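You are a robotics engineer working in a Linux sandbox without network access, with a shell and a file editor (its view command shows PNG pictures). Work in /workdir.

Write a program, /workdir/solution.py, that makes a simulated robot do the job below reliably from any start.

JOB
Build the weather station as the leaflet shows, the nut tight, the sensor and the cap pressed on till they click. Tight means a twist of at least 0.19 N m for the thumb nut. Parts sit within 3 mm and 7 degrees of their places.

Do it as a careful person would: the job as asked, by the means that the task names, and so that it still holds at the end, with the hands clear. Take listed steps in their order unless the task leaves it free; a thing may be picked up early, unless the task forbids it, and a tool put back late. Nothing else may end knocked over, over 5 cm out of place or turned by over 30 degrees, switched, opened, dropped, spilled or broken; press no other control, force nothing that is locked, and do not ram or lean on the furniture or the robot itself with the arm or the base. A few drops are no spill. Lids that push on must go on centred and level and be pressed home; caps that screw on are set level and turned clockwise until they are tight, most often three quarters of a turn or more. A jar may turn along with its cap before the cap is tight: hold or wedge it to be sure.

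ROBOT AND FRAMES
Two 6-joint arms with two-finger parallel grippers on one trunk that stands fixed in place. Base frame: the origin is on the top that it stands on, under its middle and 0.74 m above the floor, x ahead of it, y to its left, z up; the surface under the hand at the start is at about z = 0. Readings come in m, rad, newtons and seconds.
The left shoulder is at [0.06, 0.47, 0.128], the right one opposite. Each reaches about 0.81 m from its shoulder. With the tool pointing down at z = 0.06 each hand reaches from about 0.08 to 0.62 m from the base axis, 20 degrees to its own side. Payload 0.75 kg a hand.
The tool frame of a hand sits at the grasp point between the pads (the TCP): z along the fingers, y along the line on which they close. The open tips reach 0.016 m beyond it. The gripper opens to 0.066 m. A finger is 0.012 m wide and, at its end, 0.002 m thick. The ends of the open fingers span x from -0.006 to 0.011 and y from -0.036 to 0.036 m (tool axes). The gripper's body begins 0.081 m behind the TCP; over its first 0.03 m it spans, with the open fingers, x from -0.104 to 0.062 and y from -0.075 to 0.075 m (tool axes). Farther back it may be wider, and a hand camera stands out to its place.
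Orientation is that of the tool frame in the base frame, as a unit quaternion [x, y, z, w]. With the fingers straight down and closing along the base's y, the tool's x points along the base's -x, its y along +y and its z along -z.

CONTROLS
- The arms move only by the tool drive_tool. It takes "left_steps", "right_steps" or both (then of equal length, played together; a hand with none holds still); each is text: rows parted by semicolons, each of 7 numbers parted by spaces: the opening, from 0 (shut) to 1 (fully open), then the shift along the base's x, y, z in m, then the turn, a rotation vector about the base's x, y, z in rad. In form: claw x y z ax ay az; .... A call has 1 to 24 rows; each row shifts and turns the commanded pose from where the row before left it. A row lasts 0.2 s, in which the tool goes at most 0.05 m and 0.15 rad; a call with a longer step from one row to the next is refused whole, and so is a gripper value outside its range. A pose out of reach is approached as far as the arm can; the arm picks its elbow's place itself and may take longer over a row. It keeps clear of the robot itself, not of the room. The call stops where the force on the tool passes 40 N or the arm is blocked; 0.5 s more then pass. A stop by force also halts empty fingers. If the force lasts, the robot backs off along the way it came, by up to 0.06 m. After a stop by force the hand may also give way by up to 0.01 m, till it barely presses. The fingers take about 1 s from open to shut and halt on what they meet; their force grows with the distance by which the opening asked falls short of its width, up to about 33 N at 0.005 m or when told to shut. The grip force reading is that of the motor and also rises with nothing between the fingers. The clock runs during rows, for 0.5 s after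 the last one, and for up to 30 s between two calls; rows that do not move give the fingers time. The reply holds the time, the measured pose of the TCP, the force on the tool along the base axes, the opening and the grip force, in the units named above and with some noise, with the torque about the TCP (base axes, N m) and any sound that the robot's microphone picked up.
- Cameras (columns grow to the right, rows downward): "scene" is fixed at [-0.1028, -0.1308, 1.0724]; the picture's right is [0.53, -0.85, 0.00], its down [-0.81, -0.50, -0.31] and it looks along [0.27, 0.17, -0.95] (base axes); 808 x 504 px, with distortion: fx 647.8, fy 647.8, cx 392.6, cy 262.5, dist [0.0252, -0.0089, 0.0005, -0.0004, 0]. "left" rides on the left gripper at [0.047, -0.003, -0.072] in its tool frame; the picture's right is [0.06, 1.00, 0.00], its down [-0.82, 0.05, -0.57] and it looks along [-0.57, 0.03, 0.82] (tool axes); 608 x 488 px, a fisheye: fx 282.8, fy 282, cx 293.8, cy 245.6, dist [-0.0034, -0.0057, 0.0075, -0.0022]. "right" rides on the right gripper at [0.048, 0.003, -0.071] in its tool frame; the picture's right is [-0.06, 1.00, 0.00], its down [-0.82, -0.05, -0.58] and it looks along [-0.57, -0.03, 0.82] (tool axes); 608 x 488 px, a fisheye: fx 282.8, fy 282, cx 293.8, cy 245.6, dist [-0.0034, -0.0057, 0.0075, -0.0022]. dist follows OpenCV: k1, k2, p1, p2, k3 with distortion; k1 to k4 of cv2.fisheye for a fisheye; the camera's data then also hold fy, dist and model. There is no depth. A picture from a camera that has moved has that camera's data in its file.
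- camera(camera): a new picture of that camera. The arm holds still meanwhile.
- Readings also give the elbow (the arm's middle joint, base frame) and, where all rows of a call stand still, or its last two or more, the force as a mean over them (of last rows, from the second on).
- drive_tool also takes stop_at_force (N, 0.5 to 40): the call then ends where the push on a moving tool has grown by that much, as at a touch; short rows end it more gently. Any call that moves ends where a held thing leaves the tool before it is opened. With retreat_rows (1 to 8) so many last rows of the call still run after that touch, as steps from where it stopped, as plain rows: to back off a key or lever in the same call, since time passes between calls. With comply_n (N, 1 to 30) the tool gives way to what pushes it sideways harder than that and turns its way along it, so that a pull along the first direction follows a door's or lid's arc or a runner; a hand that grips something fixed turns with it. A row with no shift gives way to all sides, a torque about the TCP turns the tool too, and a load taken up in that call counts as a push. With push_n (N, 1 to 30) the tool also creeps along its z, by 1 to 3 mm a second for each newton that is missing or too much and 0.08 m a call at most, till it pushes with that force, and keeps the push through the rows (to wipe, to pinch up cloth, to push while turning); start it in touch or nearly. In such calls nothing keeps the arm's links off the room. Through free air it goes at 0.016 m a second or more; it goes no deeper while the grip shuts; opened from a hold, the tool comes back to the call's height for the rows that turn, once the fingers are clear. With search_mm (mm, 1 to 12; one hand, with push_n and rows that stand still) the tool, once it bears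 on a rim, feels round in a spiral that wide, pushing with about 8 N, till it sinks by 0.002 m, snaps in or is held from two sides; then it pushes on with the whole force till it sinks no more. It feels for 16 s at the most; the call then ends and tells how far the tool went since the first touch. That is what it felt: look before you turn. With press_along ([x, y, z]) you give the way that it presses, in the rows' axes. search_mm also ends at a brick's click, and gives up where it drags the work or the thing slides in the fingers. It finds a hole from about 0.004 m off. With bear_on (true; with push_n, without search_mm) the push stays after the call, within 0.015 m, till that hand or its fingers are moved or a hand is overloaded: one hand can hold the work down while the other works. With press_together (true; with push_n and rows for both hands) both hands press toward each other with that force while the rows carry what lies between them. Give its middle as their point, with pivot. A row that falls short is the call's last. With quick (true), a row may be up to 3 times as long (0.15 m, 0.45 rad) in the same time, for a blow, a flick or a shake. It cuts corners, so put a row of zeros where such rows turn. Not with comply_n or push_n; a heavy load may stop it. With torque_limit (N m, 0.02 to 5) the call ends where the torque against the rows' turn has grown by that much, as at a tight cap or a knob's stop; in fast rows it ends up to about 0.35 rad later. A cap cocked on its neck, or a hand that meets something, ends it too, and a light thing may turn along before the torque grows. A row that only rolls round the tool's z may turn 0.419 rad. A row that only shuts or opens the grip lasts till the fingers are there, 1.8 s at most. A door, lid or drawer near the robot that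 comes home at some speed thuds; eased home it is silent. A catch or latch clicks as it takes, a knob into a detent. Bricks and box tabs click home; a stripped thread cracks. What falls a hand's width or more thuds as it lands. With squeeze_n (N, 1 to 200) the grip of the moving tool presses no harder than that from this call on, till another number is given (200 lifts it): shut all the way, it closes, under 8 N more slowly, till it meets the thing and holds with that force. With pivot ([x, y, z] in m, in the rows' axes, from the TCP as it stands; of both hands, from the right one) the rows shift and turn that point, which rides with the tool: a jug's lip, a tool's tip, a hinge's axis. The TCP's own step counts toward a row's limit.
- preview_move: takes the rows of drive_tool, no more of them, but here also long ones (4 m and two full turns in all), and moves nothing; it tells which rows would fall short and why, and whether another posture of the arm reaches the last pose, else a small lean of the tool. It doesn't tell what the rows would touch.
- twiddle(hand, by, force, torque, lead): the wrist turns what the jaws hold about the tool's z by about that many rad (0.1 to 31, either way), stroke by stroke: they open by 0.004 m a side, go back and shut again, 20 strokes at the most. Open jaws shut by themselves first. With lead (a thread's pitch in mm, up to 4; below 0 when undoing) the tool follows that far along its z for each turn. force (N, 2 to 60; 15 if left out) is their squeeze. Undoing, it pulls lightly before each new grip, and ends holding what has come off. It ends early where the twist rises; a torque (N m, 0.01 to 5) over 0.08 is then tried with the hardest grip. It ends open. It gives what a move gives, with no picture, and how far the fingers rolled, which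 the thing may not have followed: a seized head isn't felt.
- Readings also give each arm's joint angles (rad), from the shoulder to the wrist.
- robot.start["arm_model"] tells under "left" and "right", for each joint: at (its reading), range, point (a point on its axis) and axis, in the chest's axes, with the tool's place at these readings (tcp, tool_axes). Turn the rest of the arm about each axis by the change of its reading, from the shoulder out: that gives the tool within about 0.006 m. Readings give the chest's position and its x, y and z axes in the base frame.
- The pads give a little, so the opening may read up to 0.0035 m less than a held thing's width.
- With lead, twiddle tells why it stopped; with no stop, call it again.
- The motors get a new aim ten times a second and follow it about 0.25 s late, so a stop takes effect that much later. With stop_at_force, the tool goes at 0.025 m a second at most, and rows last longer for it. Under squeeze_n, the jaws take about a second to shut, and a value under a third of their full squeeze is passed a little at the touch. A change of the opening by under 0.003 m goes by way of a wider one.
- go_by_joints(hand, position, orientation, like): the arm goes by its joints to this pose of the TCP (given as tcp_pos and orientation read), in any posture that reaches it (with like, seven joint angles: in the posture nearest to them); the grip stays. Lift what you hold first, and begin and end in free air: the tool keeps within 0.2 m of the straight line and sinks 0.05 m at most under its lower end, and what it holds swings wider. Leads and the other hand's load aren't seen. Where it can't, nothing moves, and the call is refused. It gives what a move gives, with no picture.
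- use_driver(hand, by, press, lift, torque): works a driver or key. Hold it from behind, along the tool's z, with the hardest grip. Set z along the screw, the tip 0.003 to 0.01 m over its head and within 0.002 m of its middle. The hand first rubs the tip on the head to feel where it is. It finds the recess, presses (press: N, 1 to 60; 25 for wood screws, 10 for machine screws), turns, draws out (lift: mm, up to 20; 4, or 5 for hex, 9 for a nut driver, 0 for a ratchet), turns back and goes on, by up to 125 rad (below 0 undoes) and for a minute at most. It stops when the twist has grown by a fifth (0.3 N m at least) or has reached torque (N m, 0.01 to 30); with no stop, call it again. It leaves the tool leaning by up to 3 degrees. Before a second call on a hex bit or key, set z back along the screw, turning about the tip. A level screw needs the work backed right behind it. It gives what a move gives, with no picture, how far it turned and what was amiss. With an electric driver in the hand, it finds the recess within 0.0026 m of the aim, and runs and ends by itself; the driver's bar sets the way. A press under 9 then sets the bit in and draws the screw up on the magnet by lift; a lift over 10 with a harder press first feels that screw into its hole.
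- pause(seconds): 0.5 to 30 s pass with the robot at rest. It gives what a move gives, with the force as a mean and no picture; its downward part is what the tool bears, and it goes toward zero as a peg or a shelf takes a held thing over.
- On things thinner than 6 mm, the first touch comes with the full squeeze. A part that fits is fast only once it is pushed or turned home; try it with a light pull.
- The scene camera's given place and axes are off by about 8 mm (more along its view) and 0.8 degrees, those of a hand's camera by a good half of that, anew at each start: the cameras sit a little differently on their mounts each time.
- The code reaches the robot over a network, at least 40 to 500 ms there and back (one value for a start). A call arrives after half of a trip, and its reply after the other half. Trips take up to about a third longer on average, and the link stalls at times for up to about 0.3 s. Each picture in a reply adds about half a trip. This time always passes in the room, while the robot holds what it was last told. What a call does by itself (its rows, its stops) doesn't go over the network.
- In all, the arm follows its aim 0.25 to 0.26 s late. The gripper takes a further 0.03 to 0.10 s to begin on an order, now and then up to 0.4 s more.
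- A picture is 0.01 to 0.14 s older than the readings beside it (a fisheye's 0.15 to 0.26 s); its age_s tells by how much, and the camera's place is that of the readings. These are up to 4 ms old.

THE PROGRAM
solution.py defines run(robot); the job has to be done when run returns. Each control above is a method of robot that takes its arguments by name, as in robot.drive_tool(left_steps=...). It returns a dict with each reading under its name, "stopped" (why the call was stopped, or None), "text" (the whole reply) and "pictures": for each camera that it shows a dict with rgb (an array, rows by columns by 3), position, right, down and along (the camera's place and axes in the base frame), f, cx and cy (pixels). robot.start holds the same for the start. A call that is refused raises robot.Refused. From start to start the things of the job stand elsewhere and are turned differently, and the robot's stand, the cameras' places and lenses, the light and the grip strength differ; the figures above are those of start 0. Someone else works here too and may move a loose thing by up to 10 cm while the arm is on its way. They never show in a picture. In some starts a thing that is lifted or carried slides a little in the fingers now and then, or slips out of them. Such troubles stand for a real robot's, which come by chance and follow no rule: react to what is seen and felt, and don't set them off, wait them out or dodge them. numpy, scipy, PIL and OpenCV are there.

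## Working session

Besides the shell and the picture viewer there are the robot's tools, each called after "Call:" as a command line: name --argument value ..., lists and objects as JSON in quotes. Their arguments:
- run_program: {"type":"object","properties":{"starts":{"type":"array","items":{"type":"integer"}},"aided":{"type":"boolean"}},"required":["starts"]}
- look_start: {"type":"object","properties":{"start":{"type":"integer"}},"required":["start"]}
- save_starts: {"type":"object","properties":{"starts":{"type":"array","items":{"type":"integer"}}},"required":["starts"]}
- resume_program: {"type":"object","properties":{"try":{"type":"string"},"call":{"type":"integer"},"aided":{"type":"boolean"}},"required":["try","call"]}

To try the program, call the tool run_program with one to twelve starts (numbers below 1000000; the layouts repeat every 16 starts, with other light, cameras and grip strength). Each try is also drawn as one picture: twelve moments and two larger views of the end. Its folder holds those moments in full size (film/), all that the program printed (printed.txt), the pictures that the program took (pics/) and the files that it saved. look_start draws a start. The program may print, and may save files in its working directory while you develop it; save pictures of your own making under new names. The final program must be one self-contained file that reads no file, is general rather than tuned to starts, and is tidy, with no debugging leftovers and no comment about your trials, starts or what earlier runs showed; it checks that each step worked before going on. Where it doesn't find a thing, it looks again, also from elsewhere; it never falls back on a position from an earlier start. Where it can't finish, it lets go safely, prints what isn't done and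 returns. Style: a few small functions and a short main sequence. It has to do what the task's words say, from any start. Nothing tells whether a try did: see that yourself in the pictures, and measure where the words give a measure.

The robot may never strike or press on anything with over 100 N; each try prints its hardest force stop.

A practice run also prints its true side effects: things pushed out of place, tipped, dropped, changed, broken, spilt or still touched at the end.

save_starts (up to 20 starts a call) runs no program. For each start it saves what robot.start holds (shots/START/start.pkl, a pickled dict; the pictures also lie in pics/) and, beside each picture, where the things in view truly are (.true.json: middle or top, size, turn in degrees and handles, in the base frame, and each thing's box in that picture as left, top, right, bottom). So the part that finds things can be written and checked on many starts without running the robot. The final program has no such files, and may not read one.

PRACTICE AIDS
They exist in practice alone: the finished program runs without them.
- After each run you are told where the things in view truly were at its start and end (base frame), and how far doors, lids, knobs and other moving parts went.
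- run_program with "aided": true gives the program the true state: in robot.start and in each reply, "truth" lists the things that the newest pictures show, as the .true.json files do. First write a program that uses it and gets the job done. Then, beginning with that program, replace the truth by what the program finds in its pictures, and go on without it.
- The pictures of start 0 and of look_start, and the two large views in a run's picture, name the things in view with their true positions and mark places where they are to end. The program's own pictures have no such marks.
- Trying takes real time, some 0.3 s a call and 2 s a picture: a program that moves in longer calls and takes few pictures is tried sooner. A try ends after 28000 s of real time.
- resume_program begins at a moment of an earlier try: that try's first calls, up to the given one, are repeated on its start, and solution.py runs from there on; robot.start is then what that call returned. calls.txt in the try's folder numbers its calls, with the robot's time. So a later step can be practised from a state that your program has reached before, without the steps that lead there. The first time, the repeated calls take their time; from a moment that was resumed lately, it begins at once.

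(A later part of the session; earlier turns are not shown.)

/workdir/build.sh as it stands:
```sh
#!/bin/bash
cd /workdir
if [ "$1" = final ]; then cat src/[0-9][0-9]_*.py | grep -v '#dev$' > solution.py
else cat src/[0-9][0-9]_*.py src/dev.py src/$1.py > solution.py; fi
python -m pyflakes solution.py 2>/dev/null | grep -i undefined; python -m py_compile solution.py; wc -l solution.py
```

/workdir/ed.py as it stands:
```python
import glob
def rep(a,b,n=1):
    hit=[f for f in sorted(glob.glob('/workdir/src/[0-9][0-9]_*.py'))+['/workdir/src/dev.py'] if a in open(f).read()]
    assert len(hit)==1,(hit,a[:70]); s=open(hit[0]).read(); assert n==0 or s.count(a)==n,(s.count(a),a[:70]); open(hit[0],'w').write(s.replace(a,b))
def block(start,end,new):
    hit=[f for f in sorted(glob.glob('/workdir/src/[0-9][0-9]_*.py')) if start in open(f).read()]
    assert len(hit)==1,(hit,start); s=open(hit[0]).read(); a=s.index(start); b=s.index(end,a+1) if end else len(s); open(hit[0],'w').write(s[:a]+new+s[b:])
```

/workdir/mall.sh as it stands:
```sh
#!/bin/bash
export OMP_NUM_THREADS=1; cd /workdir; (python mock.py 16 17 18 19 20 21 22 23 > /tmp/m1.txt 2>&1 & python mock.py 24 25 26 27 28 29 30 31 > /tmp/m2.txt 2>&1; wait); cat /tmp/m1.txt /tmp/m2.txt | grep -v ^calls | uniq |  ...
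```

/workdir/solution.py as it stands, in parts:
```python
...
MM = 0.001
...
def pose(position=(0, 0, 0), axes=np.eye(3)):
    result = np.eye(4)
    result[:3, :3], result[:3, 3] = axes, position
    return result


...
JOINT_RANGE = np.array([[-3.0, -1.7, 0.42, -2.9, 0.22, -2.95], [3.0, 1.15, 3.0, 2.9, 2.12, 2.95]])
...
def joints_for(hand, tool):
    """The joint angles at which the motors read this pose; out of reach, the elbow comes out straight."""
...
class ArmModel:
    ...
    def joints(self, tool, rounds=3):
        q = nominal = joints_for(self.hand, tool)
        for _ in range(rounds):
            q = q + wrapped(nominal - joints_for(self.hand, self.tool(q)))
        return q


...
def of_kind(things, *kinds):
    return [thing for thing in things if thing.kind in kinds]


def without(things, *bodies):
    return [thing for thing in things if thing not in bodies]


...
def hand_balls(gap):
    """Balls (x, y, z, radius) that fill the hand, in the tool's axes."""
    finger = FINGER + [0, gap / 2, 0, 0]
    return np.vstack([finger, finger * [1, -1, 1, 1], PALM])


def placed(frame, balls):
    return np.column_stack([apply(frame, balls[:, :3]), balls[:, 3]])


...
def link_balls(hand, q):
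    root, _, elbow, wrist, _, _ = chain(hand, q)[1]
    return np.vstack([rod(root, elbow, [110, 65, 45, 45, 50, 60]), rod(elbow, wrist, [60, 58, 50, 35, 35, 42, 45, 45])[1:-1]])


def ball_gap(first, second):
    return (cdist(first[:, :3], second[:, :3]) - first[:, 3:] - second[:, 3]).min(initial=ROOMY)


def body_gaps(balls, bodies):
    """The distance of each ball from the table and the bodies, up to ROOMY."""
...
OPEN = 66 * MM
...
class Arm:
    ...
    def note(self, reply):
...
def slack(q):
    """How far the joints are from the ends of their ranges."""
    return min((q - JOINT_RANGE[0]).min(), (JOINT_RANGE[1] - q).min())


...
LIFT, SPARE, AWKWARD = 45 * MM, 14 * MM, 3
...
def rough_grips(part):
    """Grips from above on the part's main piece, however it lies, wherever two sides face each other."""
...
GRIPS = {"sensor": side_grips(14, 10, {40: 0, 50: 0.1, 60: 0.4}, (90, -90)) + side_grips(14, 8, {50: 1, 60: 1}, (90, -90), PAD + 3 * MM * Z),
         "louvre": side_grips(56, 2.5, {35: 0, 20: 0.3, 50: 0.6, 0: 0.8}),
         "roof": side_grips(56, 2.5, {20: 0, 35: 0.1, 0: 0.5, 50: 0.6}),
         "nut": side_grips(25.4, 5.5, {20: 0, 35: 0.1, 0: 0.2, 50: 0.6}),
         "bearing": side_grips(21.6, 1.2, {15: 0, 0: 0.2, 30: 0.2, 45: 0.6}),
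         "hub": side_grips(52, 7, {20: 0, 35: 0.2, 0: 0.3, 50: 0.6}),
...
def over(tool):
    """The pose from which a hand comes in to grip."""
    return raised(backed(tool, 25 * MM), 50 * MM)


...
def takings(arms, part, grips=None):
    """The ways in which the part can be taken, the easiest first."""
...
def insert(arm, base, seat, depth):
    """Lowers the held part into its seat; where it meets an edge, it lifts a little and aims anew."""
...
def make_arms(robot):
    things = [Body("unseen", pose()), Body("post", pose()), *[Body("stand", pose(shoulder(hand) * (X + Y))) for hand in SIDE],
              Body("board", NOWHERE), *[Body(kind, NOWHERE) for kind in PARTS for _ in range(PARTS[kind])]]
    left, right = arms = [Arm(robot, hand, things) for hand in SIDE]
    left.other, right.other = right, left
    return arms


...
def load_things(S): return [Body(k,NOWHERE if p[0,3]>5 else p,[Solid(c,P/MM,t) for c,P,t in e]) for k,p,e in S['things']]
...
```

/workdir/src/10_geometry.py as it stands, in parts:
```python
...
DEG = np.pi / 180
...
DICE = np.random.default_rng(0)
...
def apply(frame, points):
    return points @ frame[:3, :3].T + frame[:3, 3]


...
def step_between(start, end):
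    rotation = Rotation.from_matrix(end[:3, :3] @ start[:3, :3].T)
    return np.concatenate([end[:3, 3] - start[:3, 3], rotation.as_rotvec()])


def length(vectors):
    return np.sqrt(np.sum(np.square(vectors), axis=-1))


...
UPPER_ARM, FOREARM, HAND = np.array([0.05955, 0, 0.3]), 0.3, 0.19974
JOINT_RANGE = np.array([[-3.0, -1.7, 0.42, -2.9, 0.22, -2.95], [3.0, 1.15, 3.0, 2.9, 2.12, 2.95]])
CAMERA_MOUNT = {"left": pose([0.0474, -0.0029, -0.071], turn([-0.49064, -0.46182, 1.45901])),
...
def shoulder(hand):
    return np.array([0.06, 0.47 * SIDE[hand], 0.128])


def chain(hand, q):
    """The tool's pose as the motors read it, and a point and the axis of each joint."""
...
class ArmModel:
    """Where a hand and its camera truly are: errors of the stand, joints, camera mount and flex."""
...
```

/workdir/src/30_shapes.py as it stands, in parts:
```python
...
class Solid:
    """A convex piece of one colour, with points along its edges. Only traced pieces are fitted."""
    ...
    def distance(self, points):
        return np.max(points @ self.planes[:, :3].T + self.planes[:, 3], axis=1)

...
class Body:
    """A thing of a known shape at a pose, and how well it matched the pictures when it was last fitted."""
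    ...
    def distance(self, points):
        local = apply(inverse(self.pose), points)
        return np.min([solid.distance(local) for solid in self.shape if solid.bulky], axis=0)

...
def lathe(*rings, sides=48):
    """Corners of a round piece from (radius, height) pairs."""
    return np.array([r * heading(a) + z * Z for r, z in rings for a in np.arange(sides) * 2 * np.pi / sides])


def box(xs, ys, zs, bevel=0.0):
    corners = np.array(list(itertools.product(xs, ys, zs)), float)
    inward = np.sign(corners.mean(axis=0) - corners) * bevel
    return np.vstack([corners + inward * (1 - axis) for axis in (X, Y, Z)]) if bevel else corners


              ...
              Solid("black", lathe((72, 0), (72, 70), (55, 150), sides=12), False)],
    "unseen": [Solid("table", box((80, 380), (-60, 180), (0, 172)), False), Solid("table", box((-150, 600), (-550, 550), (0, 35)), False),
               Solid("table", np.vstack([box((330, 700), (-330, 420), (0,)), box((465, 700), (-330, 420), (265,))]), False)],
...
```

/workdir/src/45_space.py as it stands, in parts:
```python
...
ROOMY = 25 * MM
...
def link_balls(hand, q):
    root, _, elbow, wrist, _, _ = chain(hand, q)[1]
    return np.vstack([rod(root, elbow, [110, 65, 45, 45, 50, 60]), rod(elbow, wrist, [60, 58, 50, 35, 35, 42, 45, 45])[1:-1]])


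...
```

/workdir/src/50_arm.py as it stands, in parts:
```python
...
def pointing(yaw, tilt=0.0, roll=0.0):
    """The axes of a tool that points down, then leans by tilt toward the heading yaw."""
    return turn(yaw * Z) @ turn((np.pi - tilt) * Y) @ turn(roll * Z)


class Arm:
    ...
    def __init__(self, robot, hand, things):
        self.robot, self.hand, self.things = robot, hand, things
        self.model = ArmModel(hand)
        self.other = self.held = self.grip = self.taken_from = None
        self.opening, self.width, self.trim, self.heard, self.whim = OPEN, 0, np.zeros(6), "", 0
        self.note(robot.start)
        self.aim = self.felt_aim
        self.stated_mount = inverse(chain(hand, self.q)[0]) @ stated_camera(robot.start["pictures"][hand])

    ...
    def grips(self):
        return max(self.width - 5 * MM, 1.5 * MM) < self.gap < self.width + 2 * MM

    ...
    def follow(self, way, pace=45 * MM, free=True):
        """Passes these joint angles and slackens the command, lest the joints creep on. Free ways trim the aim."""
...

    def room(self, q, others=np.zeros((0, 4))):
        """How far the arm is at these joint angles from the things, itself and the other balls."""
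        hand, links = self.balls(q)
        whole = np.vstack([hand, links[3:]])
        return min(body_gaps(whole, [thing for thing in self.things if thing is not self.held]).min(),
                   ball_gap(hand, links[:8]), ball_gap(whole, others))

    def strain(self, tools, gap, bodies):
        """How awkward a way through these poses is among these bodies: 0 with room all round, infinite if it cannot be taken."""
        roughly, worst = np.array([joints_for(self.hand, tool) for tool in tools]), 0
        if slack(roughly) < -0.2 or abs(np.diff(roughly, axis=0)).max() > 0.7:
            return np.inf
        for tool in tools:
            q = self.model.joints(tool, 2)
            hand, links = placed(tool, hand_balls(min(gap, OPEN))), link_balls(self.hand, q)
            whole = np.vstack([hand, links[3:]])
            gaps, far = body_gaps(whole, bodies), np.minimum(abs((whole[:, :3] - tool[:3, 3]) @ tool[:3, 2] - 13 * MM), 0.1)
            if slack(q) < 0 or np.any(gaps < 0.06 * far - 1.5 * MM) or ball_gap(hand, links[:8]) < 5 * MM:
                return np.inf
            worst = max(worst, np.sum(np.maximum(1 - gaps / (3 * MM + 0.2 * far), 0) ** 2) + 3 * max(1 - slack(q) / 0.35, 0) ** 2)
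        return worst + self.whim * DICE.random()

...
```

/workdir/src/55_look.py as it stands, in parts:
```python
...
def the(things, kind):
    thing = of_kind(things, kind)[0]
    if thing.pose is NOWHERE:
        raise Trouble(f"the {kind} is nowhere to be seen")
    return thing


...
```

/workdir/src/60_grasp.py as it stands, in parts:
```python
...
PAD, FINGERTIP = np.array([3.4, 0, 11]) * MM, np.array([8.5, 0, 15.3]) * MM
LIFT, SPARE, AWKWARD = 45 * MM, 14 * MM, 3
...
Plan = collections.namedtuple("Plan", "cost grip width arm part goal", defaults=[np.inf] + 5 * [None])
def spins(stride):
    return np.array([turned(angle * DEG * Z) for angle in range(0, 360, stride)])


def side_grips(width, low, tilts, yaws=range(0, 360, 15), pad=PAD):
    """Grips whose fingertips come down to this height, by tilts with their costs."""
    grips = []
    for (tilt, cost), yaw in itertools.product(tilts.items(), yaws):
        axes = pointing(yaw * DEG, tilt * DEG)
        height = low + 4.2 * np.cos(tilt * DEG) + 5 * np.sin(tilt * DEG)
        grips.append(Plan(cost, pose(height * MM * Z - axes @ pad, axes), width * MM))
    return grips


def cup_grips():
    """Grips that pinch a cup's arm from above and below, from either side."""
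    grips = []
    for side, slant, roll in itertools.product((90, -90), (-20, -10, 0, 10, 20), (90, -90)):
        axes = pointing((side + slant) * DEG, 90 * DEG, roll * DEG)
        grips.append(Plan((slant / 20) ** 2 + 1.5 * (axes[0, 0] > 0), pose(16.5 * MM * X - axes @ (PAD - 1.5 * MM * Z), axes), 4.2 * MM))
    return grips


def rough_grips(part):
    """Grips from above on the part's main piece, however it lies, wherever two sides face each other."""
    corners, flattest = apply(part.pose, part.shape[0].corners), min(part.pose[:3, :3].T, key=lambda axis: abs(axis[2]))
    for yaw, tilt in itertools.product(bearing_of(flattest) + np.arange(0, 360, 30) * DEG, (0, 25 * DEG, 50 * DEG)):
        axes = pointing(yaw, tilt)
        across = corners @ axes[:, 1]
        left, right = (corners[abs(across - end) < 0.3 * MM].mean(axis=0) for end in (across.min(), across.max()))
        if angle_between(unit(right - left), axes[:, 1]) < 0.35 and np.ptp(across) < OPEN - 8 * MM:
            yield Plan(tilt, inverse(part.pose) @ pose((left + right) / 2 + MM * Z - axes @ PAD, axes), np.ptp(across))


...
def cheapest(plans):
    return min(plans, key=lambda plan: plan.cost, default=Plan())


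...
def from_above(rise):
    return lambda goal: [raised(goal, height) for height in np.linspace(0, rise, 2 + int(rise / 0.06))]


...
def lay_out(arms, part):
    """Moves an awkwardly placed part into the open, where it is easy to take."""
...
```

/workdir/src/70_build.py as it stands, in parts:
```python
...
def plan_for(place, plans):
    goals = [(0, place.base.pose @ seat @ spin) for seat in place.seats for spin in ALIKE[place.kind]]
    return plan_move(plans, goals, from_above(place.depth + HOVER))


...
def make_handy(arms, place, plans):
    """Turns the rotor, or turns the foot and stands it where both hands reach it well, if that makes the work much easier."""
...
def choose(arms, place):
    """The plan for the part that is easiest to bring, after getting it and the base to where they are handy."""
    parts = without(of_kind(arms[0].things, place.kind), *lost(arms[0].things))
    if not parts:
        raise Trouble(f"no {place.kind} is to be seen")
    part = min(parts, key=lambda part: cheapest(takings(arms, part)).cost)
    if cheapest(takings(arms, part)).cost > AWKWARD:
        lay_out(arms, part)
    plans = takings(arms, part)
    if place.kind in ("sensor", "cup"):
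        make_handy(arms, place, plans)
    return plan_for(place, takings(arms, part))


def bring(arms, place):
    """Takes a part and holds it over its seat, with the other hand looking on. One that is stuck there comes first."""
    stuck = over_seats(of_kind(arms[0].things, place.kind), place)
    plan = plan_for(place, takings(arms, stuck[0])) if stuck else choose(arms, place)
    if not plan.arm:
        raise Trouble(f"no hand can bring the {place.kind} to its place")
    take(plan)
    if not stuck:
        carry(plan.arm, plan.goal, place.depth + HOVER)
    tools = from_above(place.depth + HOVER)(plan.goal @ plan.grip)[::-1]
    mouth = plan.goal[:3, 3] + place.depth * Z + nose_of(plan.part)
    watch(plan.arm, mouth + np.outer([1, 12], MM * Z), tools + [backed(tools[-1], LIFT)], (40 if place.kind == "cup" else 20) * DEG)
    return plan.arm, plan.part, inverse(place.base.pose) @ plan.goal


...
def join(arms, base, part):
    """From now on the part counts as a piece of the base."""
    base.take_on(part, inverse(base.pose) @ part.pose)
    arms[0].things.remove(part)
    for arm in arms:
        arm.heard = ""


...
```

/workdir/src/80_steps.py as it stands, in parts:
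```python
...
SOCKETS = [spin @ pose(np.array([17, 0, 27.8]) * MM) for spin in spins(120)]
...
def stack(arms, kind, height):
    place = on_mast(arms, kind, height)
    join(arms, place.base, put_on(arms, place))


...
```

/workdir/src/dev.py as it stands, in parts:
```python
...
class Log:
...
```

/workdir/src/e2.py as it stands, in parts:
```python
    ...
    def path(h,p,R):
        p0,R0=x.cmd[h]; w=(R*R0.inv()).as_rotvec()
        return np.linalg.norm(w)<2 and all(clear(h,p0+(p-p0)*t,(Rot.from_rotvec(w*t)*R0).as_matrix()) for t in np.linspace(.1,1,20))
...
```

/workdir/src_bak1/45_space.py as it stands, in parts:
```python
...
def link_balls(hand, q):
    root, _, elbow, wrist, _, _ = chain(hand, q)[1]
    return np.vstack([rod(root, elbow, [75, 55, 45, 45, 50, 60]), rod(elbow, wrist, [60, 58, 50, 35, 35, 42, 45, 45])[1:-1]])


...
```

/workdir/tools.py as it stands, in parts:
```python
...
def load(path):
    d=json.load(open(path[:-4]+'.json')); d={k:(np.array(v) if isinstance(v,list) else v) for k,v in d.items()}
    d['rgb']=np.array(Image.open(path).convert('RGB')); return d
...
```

```bash
cd /workdir && cat > st.py <<'E'
"""from st import *; arms=state(file)"""
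import sys; from tools import *
exec(compile(open('/workdir/solution.py').read(),'solution.py','exec'))
class R_: pass
def state(f):
    S=pickle.load(open(f,'rb')); r=R_(); r.start=S['start']; arms=make_arms(r); th=arms[0].things; th[:]=load_things(S)
    for a,e,h,d in zip(arms,S['errors'],S['held'],S['arms']):
        a.model.errors=e; a.__dict__.update(d); a.held=None if h is None else th[h]; a.note(S['last'])
    return arms
def why(arm,tools,gap,bodies):
    ro=np.array([joints_for(arm.hand,t) for t in tools])
    if slack(ro)<-.2: return 'range'
    if abs(np.diff(ro,axis=0)).max()>.7: return 'jump'
    for n,tool in enumerate(tools):
        q=arm.model.joints(tool,2); hand,links=placed(tool,hand_balls(min(gap,OPEN))),link_balls(arm.hand,q); whole=np.vstack([hand,links[3:]]); far=np.minimum(abs((whole[:,:3]-tool[:3,3])@tool[:3,2]-13*MM),.1)
        if slack(q)<0: return 'slack%d'%np.minimum(q-JOINT_RANGE[0],JOINT_RANGE[1]-q).argmin()
        if ball_gap(hand,links[:8])<5*MM: return 'self'
        if np.any(whole[:,2]-whole[:,3]<.06*far-1.5*MM): return 'table'
        for b in bodies:
            g=body_gaps(whole,[b])-(.06*far-1.5*MM)
            if g.min()<0: return f'{b.kind}:{"finger" if g.argmin()<22 else "palm" if g.argmin()<len(hand) else "link"}'
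    return 'ok'
def whys(arms,part,grips): return [(a.hand,dict(collections.Counter(why(a,[part.pose@p.grip,over(part.pose@p.grip)],p.width+SPARE,without(a.things,part)) for p in grips))) for a in arms]
E
cat > /tmp/a.py <<'E'
import sys; sys.path.insert(0,'/workdir')
from st import *
for s,kind in ((17,'cup'),(28,'cup'),(20,'sensor'),(21,'sensor'),(25,'sensor')):
    f=sorted(glob.glob(f'/tmp/sm/{s}/state_t[0-9]*.pkl'),key=os.path.getmtime)[-1]; arms=state(f); print(s,[l for l in open(f'/tmp/sm/{s}/dev.txt') if 'handy' in l][-2:])
    for p in of_kind(arms[0].things,kind):
        print(' ',p.pose[:3,3],whys(arms,p,GRIPS[kind]),[(t.arm.hand,round(t.cost,1)) for t in takings(arms,p)[:4]]); print('  rough',whys(arms,p,list(rough_grips(p))))
E
python /tmp/a.py | sed 's/np.float64//g'
```

```text
17 ['756 handy rotor 0.00 inf 0.00 [263.69  33.19 144.35] inf inf\n', '828 handy rotor 0.00 inf 0.00 [263.69  33.19 144.35] inf inf\n']
  [0.16 0.02 0.01] [('left', {'range': 10, 'foot:palm': 4, 'rotor:palm': 2, 'ok': 3, 'post:link': 1}), ('right', {'range': 10, 'foot:palm': 4, 'rotor:palm': 2, 'ok': 4})] [('right', (1.3)), ('left', (1.6)), ('left', (1.6)), ('right', (1.6))]
  rough [('left', {'foot:palm': 22, 'foot:finger': 5, 'jump': 1, 'ok': 1, 'post:palm': 1, 'rotor:palm': 1, 'post:link': 1, 'slack5': 1, 'range': 3}), ('right', {'foot:palm': 20, 'range': 9, 'post:link': 1, 'rotor:palm': 1, 'post:palm': 1, 'foot:finger': 4})]
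28 ['705 handy rotor 0.00 inf 0.00 [223.85  95.14 141.77] inf inf\n', '775 handy rotor 0.00 inf 0.00 [223.85  95.14 141.77] inf inf\n']
  [ 0.17 -0.33  0.01] [('left', {'range': 20}), ('right', {'range': 10, 'self': 5, 'ok': 5})] [('right', (1.7)), ('right', (1.9)), ('right', (2.1)), ('right', (2.1))]
  rough [('left', {'range': 36}), ('right', {'self': 25, 'ok': 2, 'slack5': 6, 'slack2': 2, 'range': 1})]
  [ 0.52 -0.1   0.01] [('left', {'range': 20}), ('right', {'range': 14, 'ok': 4, 'leaflet:palm': 2})] [('right', (1.0)), ('right', (1.7)), ('right', (1.8)), ('right', (2.5))]
  rough [('left', {'range': 33, 'leaflet:finger': 1, 'leaflet:palm': 2}), ('right', {'range': 27, 'leaflet:finger': 1, 'leaflet:palm': 5, 'slack4': 1, 'ok': 2})]
20 []
  [ 0.23 -0.21  0.01] [('left', {'range': 10}), ('right', {'slack5': 7, 'jump': 3})] []
  rough [('left', {}), ('right', {})]
21 ['569 handy rotor 0.00 inf 0.00 [213.05  94.94 143.31] 3.48 3.48\n', '587 SAVE handy12 t=0 cpu=127\n']
  [ 0.35  0.02 -0.  ] [('left', {'range': 5, 'foot:link': 1, 'foot:palm': 2, 'table': 2}), ('right', {'range': 5, 'foot:palm': 3, 'table': 2})] []
  rough [('left', {'ok': 6, 'range': 4, 'foot:palm': 1, 'foot:link': 1}), ('right', {'ok': 7, 'range': 3, 'slack2': 1, 'foot:palm': 1})]
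25 []
  [ 0.19 -0.38  0.  ] [('left', {'range': 10}), ('right', {'range': 5, 'slack2': 3, 'self': 2})] []
  rough [('left', {'range': 30}), ('right', {'self': 20, 'slack2': 3, 'range': 1, 'slack5': 5, 'board:palm': 1})]
```

```bash
cd /workdir && cat > src/e11.py <<'E'
def run(robot):
    arms=make_arms(Log(robot)); arm=arms[0]; arm.follow([np.array([0,-.3,1.9,0,1.3,0.])]); out=[]; q0=joints_for('left',arm.aim)
    while len(out)<220:
        q=np.array([DICE.uniform(-2.2,.5),DICE.uniform(-.7,.3),DICE.uniform(2.3,3),DICE.uniform(-1.2,1.2),DICE.uniform(.3,1.8),DICE.uniform(-2.9,2.9)])
        T=chain('left',q)[0]; B=placed(T,hand_balls(.066)); g=ball_gap(B,link_balls('left',q)[:8])
        if not(0<T[2,3]<.1 and -.04<g<0): continue
        Q=np.vstack([np.linspace(q0,np.r_[q[0],q0[1:3],q[3:]],8),np.linspace(np.r_[q[0],q0[1:3],q[3:]],q,31)[[5,10,15,18,19,20,21,22,23,24,25,26,27,28,29,30]]]); tools=[chain('left',a)[0] for a in Q]
        try: r=robot.preview_move(left_steps=';'.join(' '.join('%.6f'%v for v in (1,*step_between(a,b))) for a,b in zip(tools,tools[1:])))['text']
        except robot.Refused as e: r='REFUSED '+str(e)
        out.append((Q,r))
    pickle.dump(out,open('prev.pkl','wb')); print(out[0][1][:500])
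E
./build.sh e11
```

```text
1762 solution.py
```

Call:
run_program --starts '[0]'

```text
start 0: the program ran to its end; ended at 47 s after 221 calls; force stops 0; side effects: none; picture: runs/029_start0/film.png
truly, at the start (base frame, m): mast foot middle [0.326, -0.005, 0.086], turned -7.0 degrees; louvre dish middle [0.151, 0.053, 0.008], turned -88.0 degrees; louvre dish middle [0.347, 0.098, 0.008], turned -177.0 degrees; louvre dish middle [0.126, 0.343, 0.008], turned 65.0 degrees; louvre dish middle [0.154, 0.197, 0.008], turned -105.0 degrees; roof dish middle [0.386, 0.27, 0.008], turned 175.0 degrees; ball bearing middle [0.257, -0.2, 0.021], turned -90.0 degrees; rotor hub middle [0.351, -0.411, 0.011], turned -23.0 degrees; wind cup middle [0.415, -0.176, 0.008], turned 55.0 degrees; wind cup middle [0.454, -0.296, 0.008], turned -35.0 degrees; wind cup middle [0.213, -0.2, 0.011], turned 141.0 degrees; humidity sensor middle [0.416, -0.385, 0.01], turned -9.0 degrees; thumb nut middle [0.188, -0.107, 0.007], turned -167.0 degrees; mast cap middle [0.37, 0.207, 0.012], turned 0.0 degrees; parts board middle [0.295, -0.245, 0.014], turned -90.0 degrees; leaflet middle [0.567, -0.024, 0.133], turned -92.0 degrees
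truly, at the end (base frame, m): mast foot middle [0.326, -0.005, 0.086], turned -7.0 degrees; louvre dish middle [0.151, 0.053, 0.008], turned -88.0 degrees; louvre dish middle [0.347, 0.098, 0.008], turned -177.0 degrees; louvre dish middle [0.126, 0.343, 0.008], turned 65.0 degrees; louvre dish middle [0.154, 0.197, 0.008], turned -105.0 degrees; roof dish middle [0.386, 0.27, 0.008], turned 175.0 degrees; ball bearing middle [0.257, -0.2, 0.021], turned -90.0 degrees; rotor hub middle [0.351, -0.411, 0.011], turned -23.0 degrees; wind cup middle [0.415, -0.176, 0.008], turned 55.0 degrees; wind cup middle [0.454, -0.296, 0.008], turned -35.0 degrees; wind cup middle [0.213, -0.2, 0.011], turned 141.0 degrees; humidity sensor middle [0.416, -0.385, 0.01], turned -9.0 degrees; thumb nut middle [0.188, -0.107, 0.007], turned -167.0 degrees; mast cap middle [0.37, 0.207, 0.012], turned 0.0 degrees; parts board middle [0.295, -0.245, 0.014], turned -90.0 degrees; leaflet middle [0.567, -0.024, 0.133], turned -92.0 degrees
left hand would fall short: row 16, 17, 18, 19, 20, 21, 22, 23 (row 16: the arm would meet the robot's body; short by 0.003 m and 0.017 rad; no clear posture reaches the last pose from here)
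```

```bash
cd /workdir && cat > /tmp/a.py <<'E'
import sys,re; sys.path.insert(0,'/workdir')
from st import *
D=pickle.load(open('runs/029_start0/prev.pkl','rb')); print(collections.Counter(re.sub(r'[\d., ]+',' ',r)[:90] for _,r in D))
ok,bad=[],[]
for Q,r in D:
    m=re.search(r"\(row (\d+): the arm would meet",r)
    if m: n=int(m[1]); bad.append(Q[n]); ok.append(Q[n-1])
    elif 'short' not in r: ok.append(Q[-1])
print(len(ok),len(bad))
def pts(q):
    B=placed(chain('left',q)[0],hand_balls(.066)); B[:,:3]-=shoulder('left')*[1,1,0]; return B
O,Bd=np.array([pts(q) for q in ok]),np.array([pts(q) for q in bad])
from scipy.optimize import differential_evolution
def gap(P,p): return np.minimum(*[(length(P[...,:3]-z*Z)-P[...,3]-r).min(1) for z,r in (p[:2],p[2:])])
def loss(p): return np.sum(np.maximum(-gap(O,p),0))+np.sum(np.maximum(gap(Bd,p),0))*3
r=differential_evolution(loss,[(0,.2),(.05,.15)]*2,seed=0,tol=1e-4); print(r.x*1e3,r.fun*1e3)
for p in (r.x,[.128,.11]*2,[.128,.1]*2): print(np.quantile(gap(O,p),[0,.05,.25,.5])*1e3,np.quantile(gap(Bd,p),[.5,.75,.95,1])*1e3)
p=[.128,.1]*2
for P,Q,n in ((O,ok,'ok'),(Bd,bad,'bad')):
    G=length(P[...,:3]-.128*Z)-P[...,3]; k=G.argmin(1)
    for b in sorted(set(k)): print(n,b,hand_balls(.066)[b]*1e3,(k==b).sum(),np.quantile(G.min(1)[k==b],[0,.5,1])*1e3)
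print(np.array(bad).min(0),np.array(ok).max(0))
E
python /tmp/a.py
```

```text
Counter({"left hand would fall short: row (row : the arm would meet the robot's body; short by m and": 155, 'every row is in reach': 65})
220 155
[ 97.47  87.73  38.69 116.36] 897.0644696877285
[-23.7   -8.55  -2.71   3.23] [-6.38 -1.38  3.88 45.21]
[-38.39 -31.3  -14.49  -4.18] [-8.39 -0.88 10.1  24.51]
[-28.39 -21.3   -4.49   5.82] [ 1.61  9.12 20.1  34.51]
ok 1 [ 6.5 34.8 13.   2.4] 1 [103.35 103.35 103.35]
ok 4 [-4.5 40.  -7.   6.5] 1 [114.25 114.25 114.25]
ok 5 [ 7.7 40.  -7.   6.5] 1 [89.49 89.49 89.49]
ok 6 [ -8.   44.  -22.    9.5] 1 [120.82 120.82 120.82]
ok 7 [  9.   44.  -22.    9.5] 1 [117.26 117.26 117.26]
ok 8 [-13.  50. -44.  15.] 3 [ 96.8  109.41 110.68]
ok 9 [ 10.  50. -44.  15.] 7 [ 98.31 104.57 124.59]
ok 12 [  6.5 -34.8  13.    2.4] 1 [92.77 92.77 92.77]
ok 16 [  7.7 -40.   -7.    6.5] 2 [ 92.85 102.99 113.12]
ok 18 [  9.  -44.  -22.    9.5] 1 [126.12 126.12 126.12]
ok 19 [-13. -50. -44.  15.] 5 [ 79.85 115.97 124.19]
ok 20 [ 10. -50. -44.  15.] 5 [106.69 113.79 130.8 ]
ok 22 [ 52.   0. -80.  16.] 34 [ 78.53 106.51 128.2 ]
ok 26 [   0.    0. -158.   43.] 7 [100.13 107.59 126.28]
ok 27 [   0.    0. -200.   43.] 15 [ 84.4  101.69 134.29]
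ok 34 [-11. -61. -88.  22.] 21 [ 73.21 100.88 127.77]
ok 35 [-11.  61. -88.  22.] 13 [ 94.2 113.  128.1]
ok 36 [  7. -61. -88.  22.] 18 [ 87.44 108.55 124.36]
ok 37 [  7.  61. -88.  22.] 29 [ 78.39 106.01 128.73]
ok 38 [ -77.  -10. -120.   19.] 1 [118.61 118.61 118.61]
ok 40 [ -97.  -10. -111.   19.] 28 [ 72.16 100.3  140.31]
ok 41 [ -97.   10. -111.   19.] 25 [ 71.61 101.47 130.28]
bad 1 [ 6.5 34.8 13.   2.4] 1 [98.41 98.41 98.41]
bad 4 [-4.5 40.  -7.   6.5] 1 [109.22 109.22 109.22]
bad 5 [ 7.7 40.  -7.   6.5] 1 [84.76 84.76 84.76]
bad 6 [ -8.   44.  -22.    9.5] 1 [115.7 115.7 115.7]
bad 7 [  9.   44.  -22.    9.5] 1 [110.51 110.51 110.51]
bad 8 [-13.  50. -44.  15.] 3 [ 91.25 103.14 104.15]
bad 9 [ 10.  50. -44.  15.] 7 [ 91.88  98.03 118.72]
bad 16 [  7.7 -40.   -7.    6.5] 2 [ 87.39  97.67 107.96]
bad 18 [  9.  -44.  -22.    9.5] 1 [120.01 120.01 120.01]
bad 19 [-13. -50. -44.  15.] 4 [ 99.61 113.38 117.81]
bad 20 [ 10. -50. -44.  15.] 5 [ 99.93 106.97 124.6 ]
bad 22 [ 52.   0. -80.  16.] 24 [ 71.87 103.57 121.03]
bad 26 [   0.    0. -158.   43.] 7 [ 93.37  98.22 117.02]
bad 27 [   0.    0. -200.   43.] 8 [ 73.95  96.86 125.13]
bad 34 [-11. -61. -88.  22.] 15 [ 73.52  98.78 121.42]
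bad 35 [-11.  61. -88.  22.] 10 [ 90.71 107.44 121.9 ]
bad 36 [  7. -61. -88.  22.] 13 [ 79.49 102.36 116.62]
bad 37 [  7.  61. -88.  22.] 19 [ 72.23  99.36 120.31]
bad 38 [ -77.  -10. -120.   19.] 1 [109.86 109.86 109.86]
bad 39 [ -77.   10. -120.   19.] 1 [82.57 82.57 82.57]
bad 40 [ -97.  -10. -111.   19.] 15 [ 82.3  101.11 134.51]
bad 41 [ -97.   10. -111.   19.] 15 [ 75.73  98.43 125.36]
[-2.18 -0.67  2.35 -1.2   0.31 -2.89] [0.5  0.28 2.91 1.2  1.76 2.87]
```

```bash
cd /workdir && export OMP_NUM_THREADS=1; cat > /tmp/a.py <<'E'
import sys,re; sys.path.insert(0,'/workdir')
from st import *
D=pickle.load(open('runs/029_start0/prev.pkl','rb'))
ok,bad=[],[]
for Q,r in D:
    m=re.search(r"\(row (\d+): the arm would meet",r)
    if m: n=int(m[1]); bad.append(Q[n]); ok.append(Q[n-1])
    elif 'short' not in r: ok.append(Q[-1])
def pts(q):
    B=placed(chain('left',q)[0],hand_balls(.066)); B[:,:3]-=shoulder('left')*[1,1,0]; return B
O,Bd=np.array([pts(q) for q in ok]),np.array([pts(q) for q in bad])
from scipy.optimize import differential_evolution
def boxgap(P,p):
    d=np.maximum(np.stack([P[...,0]-p[0],abs(P[...,1])-p[1],P[...,2]-p[2]],-1),0); return (length(d)-P[...,3]-p[3]).min(1)
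def gap(P,p): return np.minimum(boxgap(P,p),(length(P[...,:3]-p[4]*Z)-P[...,3]-p[5]).min(1))
def loss(p): return np.sum(np.maximum(-gap(O,p),0))+np.sum(np.maximum(gap(Bd,p),0))*2
r=differential_evolution(loss,[(0,.13),(0,.13),(0,.15),(0,.08),(.05,.2),(.03,.13)],seed=0,tol=1e-3); print(r.x*1e3,r.fun*1e3); p=r.x
print(np.quantile(gap(O,p),[0,.05,.25,.5])*1e3,np.quantile(gap(Bd,p),[.5,.75,.95,1])*1e3)
E
python /tmp/a.py
```

```text
[ 77.29  43.9   69.02  29.13  50.   109.37] 380.5996243376739
[-22.58  -6.4   -0.05   3.79] [-6.21 -1.45  2.76  8.19]
```

```bash
cd /workdir && export OMP_NUM_THREADS=1; python - <<'E'
s=open('/tmp/a.py').read(); s=s[:s.index('def boxgap')]+'''
def gap(P,p):
    A=P.copy(); A[...,1]=abs(A[...,1]); return np.minimum((length(A[...,:3]-p[:3])-P[...,3]-p[3]).min(1),(length(P[...,:3]-.128*Z)-P[...,3]-p[4]).min(1))
def loss(p): return np.sum(np.maximum(-gap(O,p),0))+np.sum(np.maximum(gap(Bd,p),0))*3
r=differential_evolution(loss,[(0,.1),(0,.1),(0,.15),(0.03,.13),(.05,.1)],seed=0,tol=1e-3); print(r.x*1e3,r.fun*1e3); p=r.x
print(np.quantile(gap(O,p),[0,.05,.25,.5])*1e3,np.quantile(gap(Bd,p),[.5,.75,.95,1])*1e3)
'''; exec(s)
E
```

```text
[  0.     1.85  39.64 115.17  64.16] 903.4984167462098
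[-23.28  -9.24  -2.31   3.65] [-6.84 -1.59  4.   45.07]
```

```bash
cd /workdir && export OMP_NUM_THREADS=1; cat > /tmp/e.py <<'E'
import sys; sys.path.insert(0,'/workdir')
from ed import *
rep("[110, 65, 45, 45, 50, 60]","[75, 55, 45, 45, 50, 60]")
rep('''    "unseen": [Solid''','''    "barred": [Solid("table", box((-200, 107), (-74, 74), (-50, 99), 16), False),
               Solid("table", lathe((97, 0), (110, 35), (110, 65), (97, 100), (70, 135), sides=24), False)],
    "unseen": [Solid''')
rep("self.model = ArmModel(hand)",'''self.model, self.barred = ArmModel(hand), Body("barred", pose(shoulder(hand) * (X + Y)))''')
rep('''    def room(self''','''    def own_room(self, hand, links):
        """How far the hand is from its own upper arm, and from the room round its stand that the robot bars to it."""
        return min(ball_gap(hand, links[:8]), np.min(self.barred.distance(hand[:, :3]) - hand[:, 3]))

    def room(self''')
rep("                   ball_gap(hand, links[:8]), ball_gap(whole, others))","                   self.own_room(hand, links), ball_gap(whole, others))")
rep('''            if slack(q) < 0 or np.any(gaps < 0.06 * far - 1.5 * MM) or ball_gap(hand, links[:8]) < 5 * MM:
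                return np.inf
            worst = max(worst, np.sum(np.maximum(1 - gaps / (3 * MM + 0.2 * far), 0) ** 2) + 3 * max(1 - slack(q) / 0.35, 0) ** 2)
''','''            ease = min(slack(q) / 0.35, (self.own_room(hand, links) - 3 * MM) / ROOMY, 1)
            if ease < 0 or np.any(gaps < 0.06 * far - 1.5 * MM):
                return np.inf
            worst = max(worst, np.sum(np.maximum(1 - gaps / (3 * MM + 0.2 * far), 0) ** 2) + 3 * (1 - ease) ** 2)
''')
rep("0.22, -2.95], [3.0, 1.15, 3.0, 2.9, 2.12, 2.95]","0.22, -3.05], [3.0, 1.15, 3.0, 2.9, 2.12, 3.05]")
rep("axis=0)).max() > 0.7:","axis=0)).max() > 0.9:")
rep("abs(across - end) < 0.3 * MM","abs(across - end) < 1.2 * MM")
E
python /tmp/e.py; ./build.sh f; cat > /tmp/a.py <<'E'
import sys; sys.path.insert(0,'/workdir')
from st import *
S=pickle.load(open('shots/0/start.pkl','rb')); m=S['arm_model']['left']; print([np.round(j['range'],2) for j in (m['joints'] if 'joints' in m else m)])
arms=state('/tmp/sm/28/state_11.pkl'); ro=the(arms[0].things,'rotor'); now=ro.pose
seats=[seat for seat in SOCKETS if ro.distance(apply(ro.pose, seat[None, :3, 3])) > 0]
for g,c in zip(GRIPS['cup'],itertools.product((90, -90), (-20, -10, 0, 10, 20), (90, -90))):
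    out=[]
    for a in arms:
        r=[];w=[]
        for sp in spins(15):
            ro.pose=now@sp; T=from_above(.035)(ro.pose@seats[0])@g.grip; r.append(a.strain(T,g.width+SPARE,a.things)); w.append(why(a,T,g.width+SPARE,a.things))
        out.append((round(float(min(r)),1),int(np.isfinite(r).sum()),set(w)-{'range','ok'}))
    print(c,g.cost,out)
E
python /tmp/a.py
```

```text
1772 solution.pyTraceback (most recent call last):
  File "/tmp/a.py", line 3, in <module>
    S=pickle.load(open('shots/0/start.pkl','rb')); m=S['arm_model']['left']; print([np.round(j['range'],2) for j in (m['joints'] if 'joints' in m else m)])
                                                                                             ~^^^^^^^^^
TypeError: string indices must be integers, not 'str'
```

```bash
cd /workdir && export OMP_NUM_THREADS=1; sed -i "3s/.*/import re; S=pickle.load(open('shots\/0\/start.pkl','rb')); print(re.findall(r\"range': [^]]*]\",str(S['arm_model']['left'])))/" /tmp/a.py; python /tmp/a.py
```

```text
["range': [[-3.05433, 3.05433]"]
(90, -20, 90) 1.0 [(inf, 0, {'post:palm', 'rotor:palm'}), (inf, 0, {'post:palm', 'post:link', 'rotor:palm'})]
(90, -20, -90) 2.5 [(inf, 0, {'post:palm', 'rotor:finger', 'slack3'}), (inf, 0, {'post:palm', 'post:link', 'rotor:finger', 'slack3'})]
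(90, -10, 90) 0.25 [(inf, 0, {'post:palm', 'slack4', 'slack3', 'rotor:palm'}), (inf, 0, {'post:palm', 'post:link', 'slack3', 'rotor:palm'})]
(90, -10, -90) 1.75 [(inf, 0, {'post:palm', 'slack4', 'rotor:finger'}), (inf, 0, {'post:palm', 'post:link', 'rotor:finger'})]
(90, 0, 90) 0.0 [(2.0, 10, {'post:palm', 'slack4', 'slack3', 'post:link'}), (2.0, 7, {'post:palm', 'post:link', 'slack3'})]
(90, 0, -90) 1.5 [(inf, 0, {'post:palm', 'slack4', 'rotor:finger', 'slack3', 'post:link'}), (inf, 0, {'post:palm', 'post:link', 'rotor:finger', 'slack3'})]
(90, 10, 90) 0.25 [(1.0, 11, {'post:palm', 'slack4', 'post:link'}), (1.0, 7, {'post:palm', 'post:link'})]
(90, 10, -90) 1.75 [(2.2, 11, {'post:palm', 'slack4'}), (2.2, 6, {'post:palm', 'post:link', 'slack5'})]
(90, 20, 90) 1.0 [(0.7, 10, {'post:palm', 'slack4', 'slack3', 'post:link'}), (0.7, 7, {'post:palm', 'post:link', 'slack3'})]
(90, 20, -90) 2.5 [(1.3, 10, {'post:palm', 'slack4', 'post:link'}), (1.3, 8, {'post:palm', 'post:link'})]
(-90, -20, 90) 2.5 [(1.3, 11, {'post:palm', 'slack4', 'slack3'}), (1.3, 8, {'post:palm', 'post:link'})]
(-90, -20, -90) 1.0 [(0.7, 11, {'post:palm', 'slack4', 'slack3'}), (0.7, 8, {'post:palm', 'post:link'})]
(-90, -10, 90) 1.75 [(2.2, 12, {'post:palm', 'slack4'}), (2.2, 7, {'post:palm', 'post:link', 'slack3'})]
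(-90, -10, -90) 0.25 [(1.0, 12, {'post:palm', 'slack4'}), (1.0, 7, {'post:palm', 'post:link', 'slack3'})]
(-90, 0, 90) 1.5 [(inf, 0, {'post:palm', 'slack4', 'rotor:finger', 'slack3'}), (inf, 0, {'post:palm', 'slack1', 'rotor:finger', 'slack3', 'post:link', 'jump'})]
(-90, 0, -90) 0.0 [(1.8, 12, {'post:palm', 'slack4', 'slack3'}), (1.8, 6, {'post:palm', 'slack5', 'slack3', 'post:link'})]
(-90, 10, 90) 1.75 [(inf, 0, {'post:palm', 'slack4', 'rotor:finger', 'slack3'}), (inf, 0, {'post:palm', 'post:link', 'rotor:finger'})]
(-90, 10, -90) 0.25 [(inf, 0, {'post:palm', 'slack4', 'rotor:finger', 'slack3'}), (inf, 0, {'post:palm', 'post:link', 'rotor:finger'})]
(-90, 20, 90) 2.5 [(inf, 0, {'post:palm', 'slack4', 'rotor:finger'}), (inf, 0, {'post:palm', 'post:link', 'rotor:finger', 'slack3'})]
(-90, 20, -90) 1.0 [(inf, 0, {'post:palm', 'slack4', 'rotor:finger'}), (inf, 0, {'post:palm', 'post:link', 'rotor:finger', 'slack3'})]
```

```bash
cd /workdir && export OMP_NUM_THREADS=1; python -c "
import pickle;print(pickle.load(open('shots/0/start.pkl','rb'))['arm_model']['left']['range'])"; cat > /tmp/e.py <<'E'
import sys; sys.path.insert(0,'/workdir')
from ed import *
rep("0.22, -3.05], [3.0, 1.15, 3.0, 2.9, 2.12, 3.05]","0.22, -3.0], [3.0, 1.15, 3.0, 2.9, 2.12, 3.0]")
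block('    for side, slant, roll in','    return grips','''    for side, slant, roll in itertools.product((1, -1), (10, 17, 24), (90, -90)):
        axes = pointing(side * (90 + slant) * DEG, 90 * DEG, roll * DEG)
        grips.append(Plan((slant / 22) ** 2 + 1.5 * (axes[0, 0] > 0), pose(16.5 * MM * X - axes @ (PAD - 1.5 * MM * Z), axes), 4.2 * MM))
''')
block('    if cheapest(takings(arms, part)).cost > AWKWARD','def bring','''    for bearable in (AWKWARD, -1):
        if cheapest(takings(arms, part)).cost > bearable:
            lay_out(arms, part)
        if place.kind in ("sensor", "cup"):
            make_handy(arms, place, takings(arms, part))
        plan = plan_for(place, takings(arms, part))
        if plan.arm:
            break
    return plan


''')
E
python /tmp/e.py; ./build.sh f; ./mall.sh
```

```text
[[-3.05433, 3.05433], [-1.81514, 1.22173], [0.0, 0.0], [0.03491, 3.10669], [-3.05433, 3.05433], [-1.8326, 2.19911], [-3.05433, 3.05433]]
1775 solution.py
-- 16 foo r 3.0, sen r 0.6, lou l 0.3, lou l 0.1, lou l 0.1, lou l 1.4, roo l 0.4, nut r 0.1, bea r 0.1, hub r 0.1, cap l 0.1, cup r 2.7, cup r 3.4, cup r 0.4, rot l 1.9, cup r 1.3, left 0 cpu=15
-- 17 foo l 6.7, sen r 0.7, lou l 0.3, lou l 0.1, lou l 0.1, lou l 0.1, roo l 0.2, nut l 0.1, bea r 0.1, hub r 0.1, cap l 0.1, cup r 1.3, rot l 4.9, cup r 4.6, cup l 1.3, cup l 1.3, left 0 cpu=30
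-- 18 foo l 2.4, sen r 1.0, lou l 0.3, lou r 0.1, lou l 0.1, lou l 0.4, roo r 0.7, nut r 0.1, bea r 0.3, hub r 0.1, cap r 0.4, cup r 2.3, rot l 2.3, cup r 2.0, Trouble: no hand can bring the cup to its place
Trouble: no hand can bring the cup to its place
left 1 cpu=64
-- 19 foo r 4.8, sen l 0.3, lou l 0.3, lou l 0.1, lou l 0.3, lou l 0.7, roo l 0.1, nut r 0.1, bea r 0.1, hub r 0.1, cap r 0.1, cup r 1.4, rot l 1.9, cup r 1.5, rot l 3.7, cup r 3.1, left 0 cpu=78
-- 20 sen r 0.1, sen r 0.8, lou l 0.3, lou l 0.1, lou l 0.1, lou l 0.4, roo l 0.4, nut r 0.1, bea r 0.1, hub r 0.1, cap l 0.1, cup l 1.4, cup r 1.9, cup r 1.3, rot l 1.5, cup l 1.3, left 0 cpu=98
-- 21 foo l 2.2, sen l 0.1, sen l 0.2, lou l 0.3, lou l 0.2, lou l 0.5, lou r 1.0, roo l 1.3, Trouble: the right arm finds no free way
roo l 1.7, nut l 0.1, bea l 0.1, hub r 0.2, cap r 0.4, cup r 1.5, cup l 2.5, rot l 2.9, cup r 2.5, left 0 cpu=118
-- 22 foo l 2.3, sen r 0.5, lou l 0.3, lou l 0.1, lou l 0.1, lou l 0.2, roo l 0.2, nut r 0.1, bea l 0.1, hub r 0.1, cap l 0.1, cup r 1.3, rot l 1.7, cup r 1.3, rot l 1.7, cup r 1.3, left 0 cpu=136
-- 23 foo r 3.0, sen r 1.1, lou l 0.3, lou l 0.1, lou l 0.1, lou l 0.1, roo l 0.1, nut r 0.1, bea r 0.1, hub r 0.5, cap r 0.1, cup r 1.9, cup l 2.4, rot l 4.1, cup r 3.7, left 0 cpu=153
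-- 24 foo r 3.6, sen r 2.7, lou l 0.3, lou l 0.1, lou l 0.1, lou l 0.1, roo l 0.2, nut r 0.1, bea r 0.1, hub r 0.1, Trouble: no hand can bring the cap to its place
Trouble: no hand can bring the cap to its place
left 4 cpu=83
-- 25 sen r 7.0, foo r 3.6, sen r 1.5, lou r 0.3, lou l 0.1, lou l 0.3, Trouble: no hand can bring the louvre to its place
Trouble: no hand can bring the louvre to its place
left 9 cpu=105
-- 26 sen r 0.7, lou l 0.3, lou l 0.1, lou l 0.1, lou l 0.2, roo l 0.1, nut r 0.1, bea r 0.1, hub r 0.1, cap r 0.1, rot l 3.8, cup r 3.6, rot l 3.9, cup r 3.8, cup r 0.3, rot l 1.9, cup r 1.3, left 0 cpu=122
-- 27 foo l 4.1, sen l 0.5, lou l 0.3, lou l 0.1, lou l 0.1, lou l 1.1, roo l 1.2, nut r 0.1, bea r 0.1, hub r 0.1, cap r 0.1, cup r 1.3, cup l 1.3, rot l 1.7, cup r 1.3, left 0 cpu=140
-- 28 foo l 3.3, sen r 0.9, lou l 0.3, lou l 0.1, lou r 0.1, lou l 0.1, roo l 0.1, nut r 0.1, bea l 0.1, hub r 0.3, cap l 0.1, cup r 1.3, cup r 4.7, cup l 1.3, Trouble: no hand can bring the cup to its place
Trouble: no hand can bring the cup to its place
left 1 cpu=182
-- 29 sen l 0.7, lou l 0.3, lou r 0.3, lou l 0.5, lou l 0.9, roo l 0.3, nut r 0.3, bea l 0.1, hub r 0.3, cap l 0.1, cup r 1.5, rot l 2.3, cup l 2.2, rot l 3.2, cup r 2.9, left 0 cpu=195
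-- 30 foo l 4.8, sen r 0.2, lou l 0.3, lou l 0.1, lou l 0.1, lou l 0.3, roo l 1.2, nut r 0.1, bea l 0.1, hub l 0.1, cap l 0.1, cup r 2.9, rot l 3.5, cup r 3.3, cup l 1.2, cup l 1.3, left 0 cpu=211
-- 31 sen r 2.3, foo r 1.8, sen l 0.2, lou l 0.3, lou l 0.2, lou l 0.3, lou l 0.5, roo l 1.9, nut r 0.1, bea r 0.1, hub r 2.3, cap l 0.1, cup r 1.8, rot l 2.0, cup r 1.7, rot l 4.4, cup r 4.0, left 0 cpu=230
```

```bash
cd /workdir && export OMP_NUM_THREADS=1; python - <<'E'
import sys; sys.path.insert(0,'/workdir')
from ed import *
rep("- 3 * MM) / ROOMY, 1)","- 3 * MM) / (20 * MM), 1)")
s=open('/workdir/st.py').read().replace("if ball_gap(hand,links[:8])<5*MM: return 'self'","if ball_gap(hand,links[:8])<3*MM: return 'self'\n        if arm.own_room(hand,links)<3*MM: return 'barred'"); open('/workdir/st.py','w').write(s)
E
./build.sh f; cat > /tmp/a.py <<'E'
import sys; sys.path.insert(0,'/workdir')
from st import *
for s,kind in ((18,'cup'),(28,'cup'),(24,'cap'),(25,'louvre')):
    f=sorted(glob.glob(f'/tmp/sm/{s}/state_t[0-9]*.pkl'),key=os.path.getmtime)[-1]; arms=state(f); print(s,[l for l in open(f'/tmp/sm/{s}/dev.txt') if 'handy' in l][-1:])
    for p in of_kind(arms[0].things,kind):
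        print(' ',p.pose[:3,3]*1e3,p.pose[2,:3],whys(arms,p,GRIPS[kind]),[(t.arm.hand,round(t.cost,1)) for t in takings(arms,p)[:4]]); print('  rough',whys(arms,p,list(rough_grips(p))))
E
python /tmp/a.py | sed 's/np.float64//g'
```

```text
1775 solution.py
18 ['442 SAVE handy11 t=0 cpu=42\n']
  [ 366.98 -111.54    6.79] [ 0.2   0.98 -0.06] [('left', {'range': 12}), ('right', {'range': 6, 'board:finger': 6})] []
  rough [('left', {'range': 32, 'slack1': 2, 'board:finger': 2}), ('right', {'slack5': 2, 'range': 3, 'ok': 23, 'board:finger': 4, 'slack3': 1, 'board:palm': 1, 'leaflet:palm': 2})]
28 ['450 handy rotor 0.00 0.26 0.00 [223.83  95.1  141.77] 1.26 inf\n']
  [ 520.55 -100.7     7.27] [0.17 0.98 0.02] [('left', {'range': 12}), ('right', {'range': 12})] []
  rough [('left', {'range': 33, 'leaflet:finger': 1, 'leaflet:palm': 2}), ('right', {'range': 27, 'leaflet:finger': 1, 'leaflet:palm': 5, 'slack4': 1, 'ok': 2})]
24 ['22 SAVE handy0 t=0 cpu=1\n']
  [ 178.05 -421.81   -0.18] [-0.02 -0.03  1.  ] [('left', {'range': 120}), ('right', {'self': 59, 'barred': 24, 'slack5': 22, 'slack2': 9, 'jump': 6})] []
  rough [('left', {'range': 6}), ('right', {'self': 3, 'slack2': 1, 'barred': 2})]
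25 ['36 SAVE handy0 t=0 cpu=85\n']
  [101.59 354.03  -0.53] [ 0.02 -0.03  1.  ] [('left', {'self': 56, 'barred': 11, 'slack5': 14, 'slack2': 10, 'jump': 4, 'slack0': 1}), ('right', {'range': 96})] []
  rough [('left', {'self': 24, 'barred': 4, 'slack5': 4, 'slack2': 3, 'jump': 1}), ('right', {'range': 36})]
```

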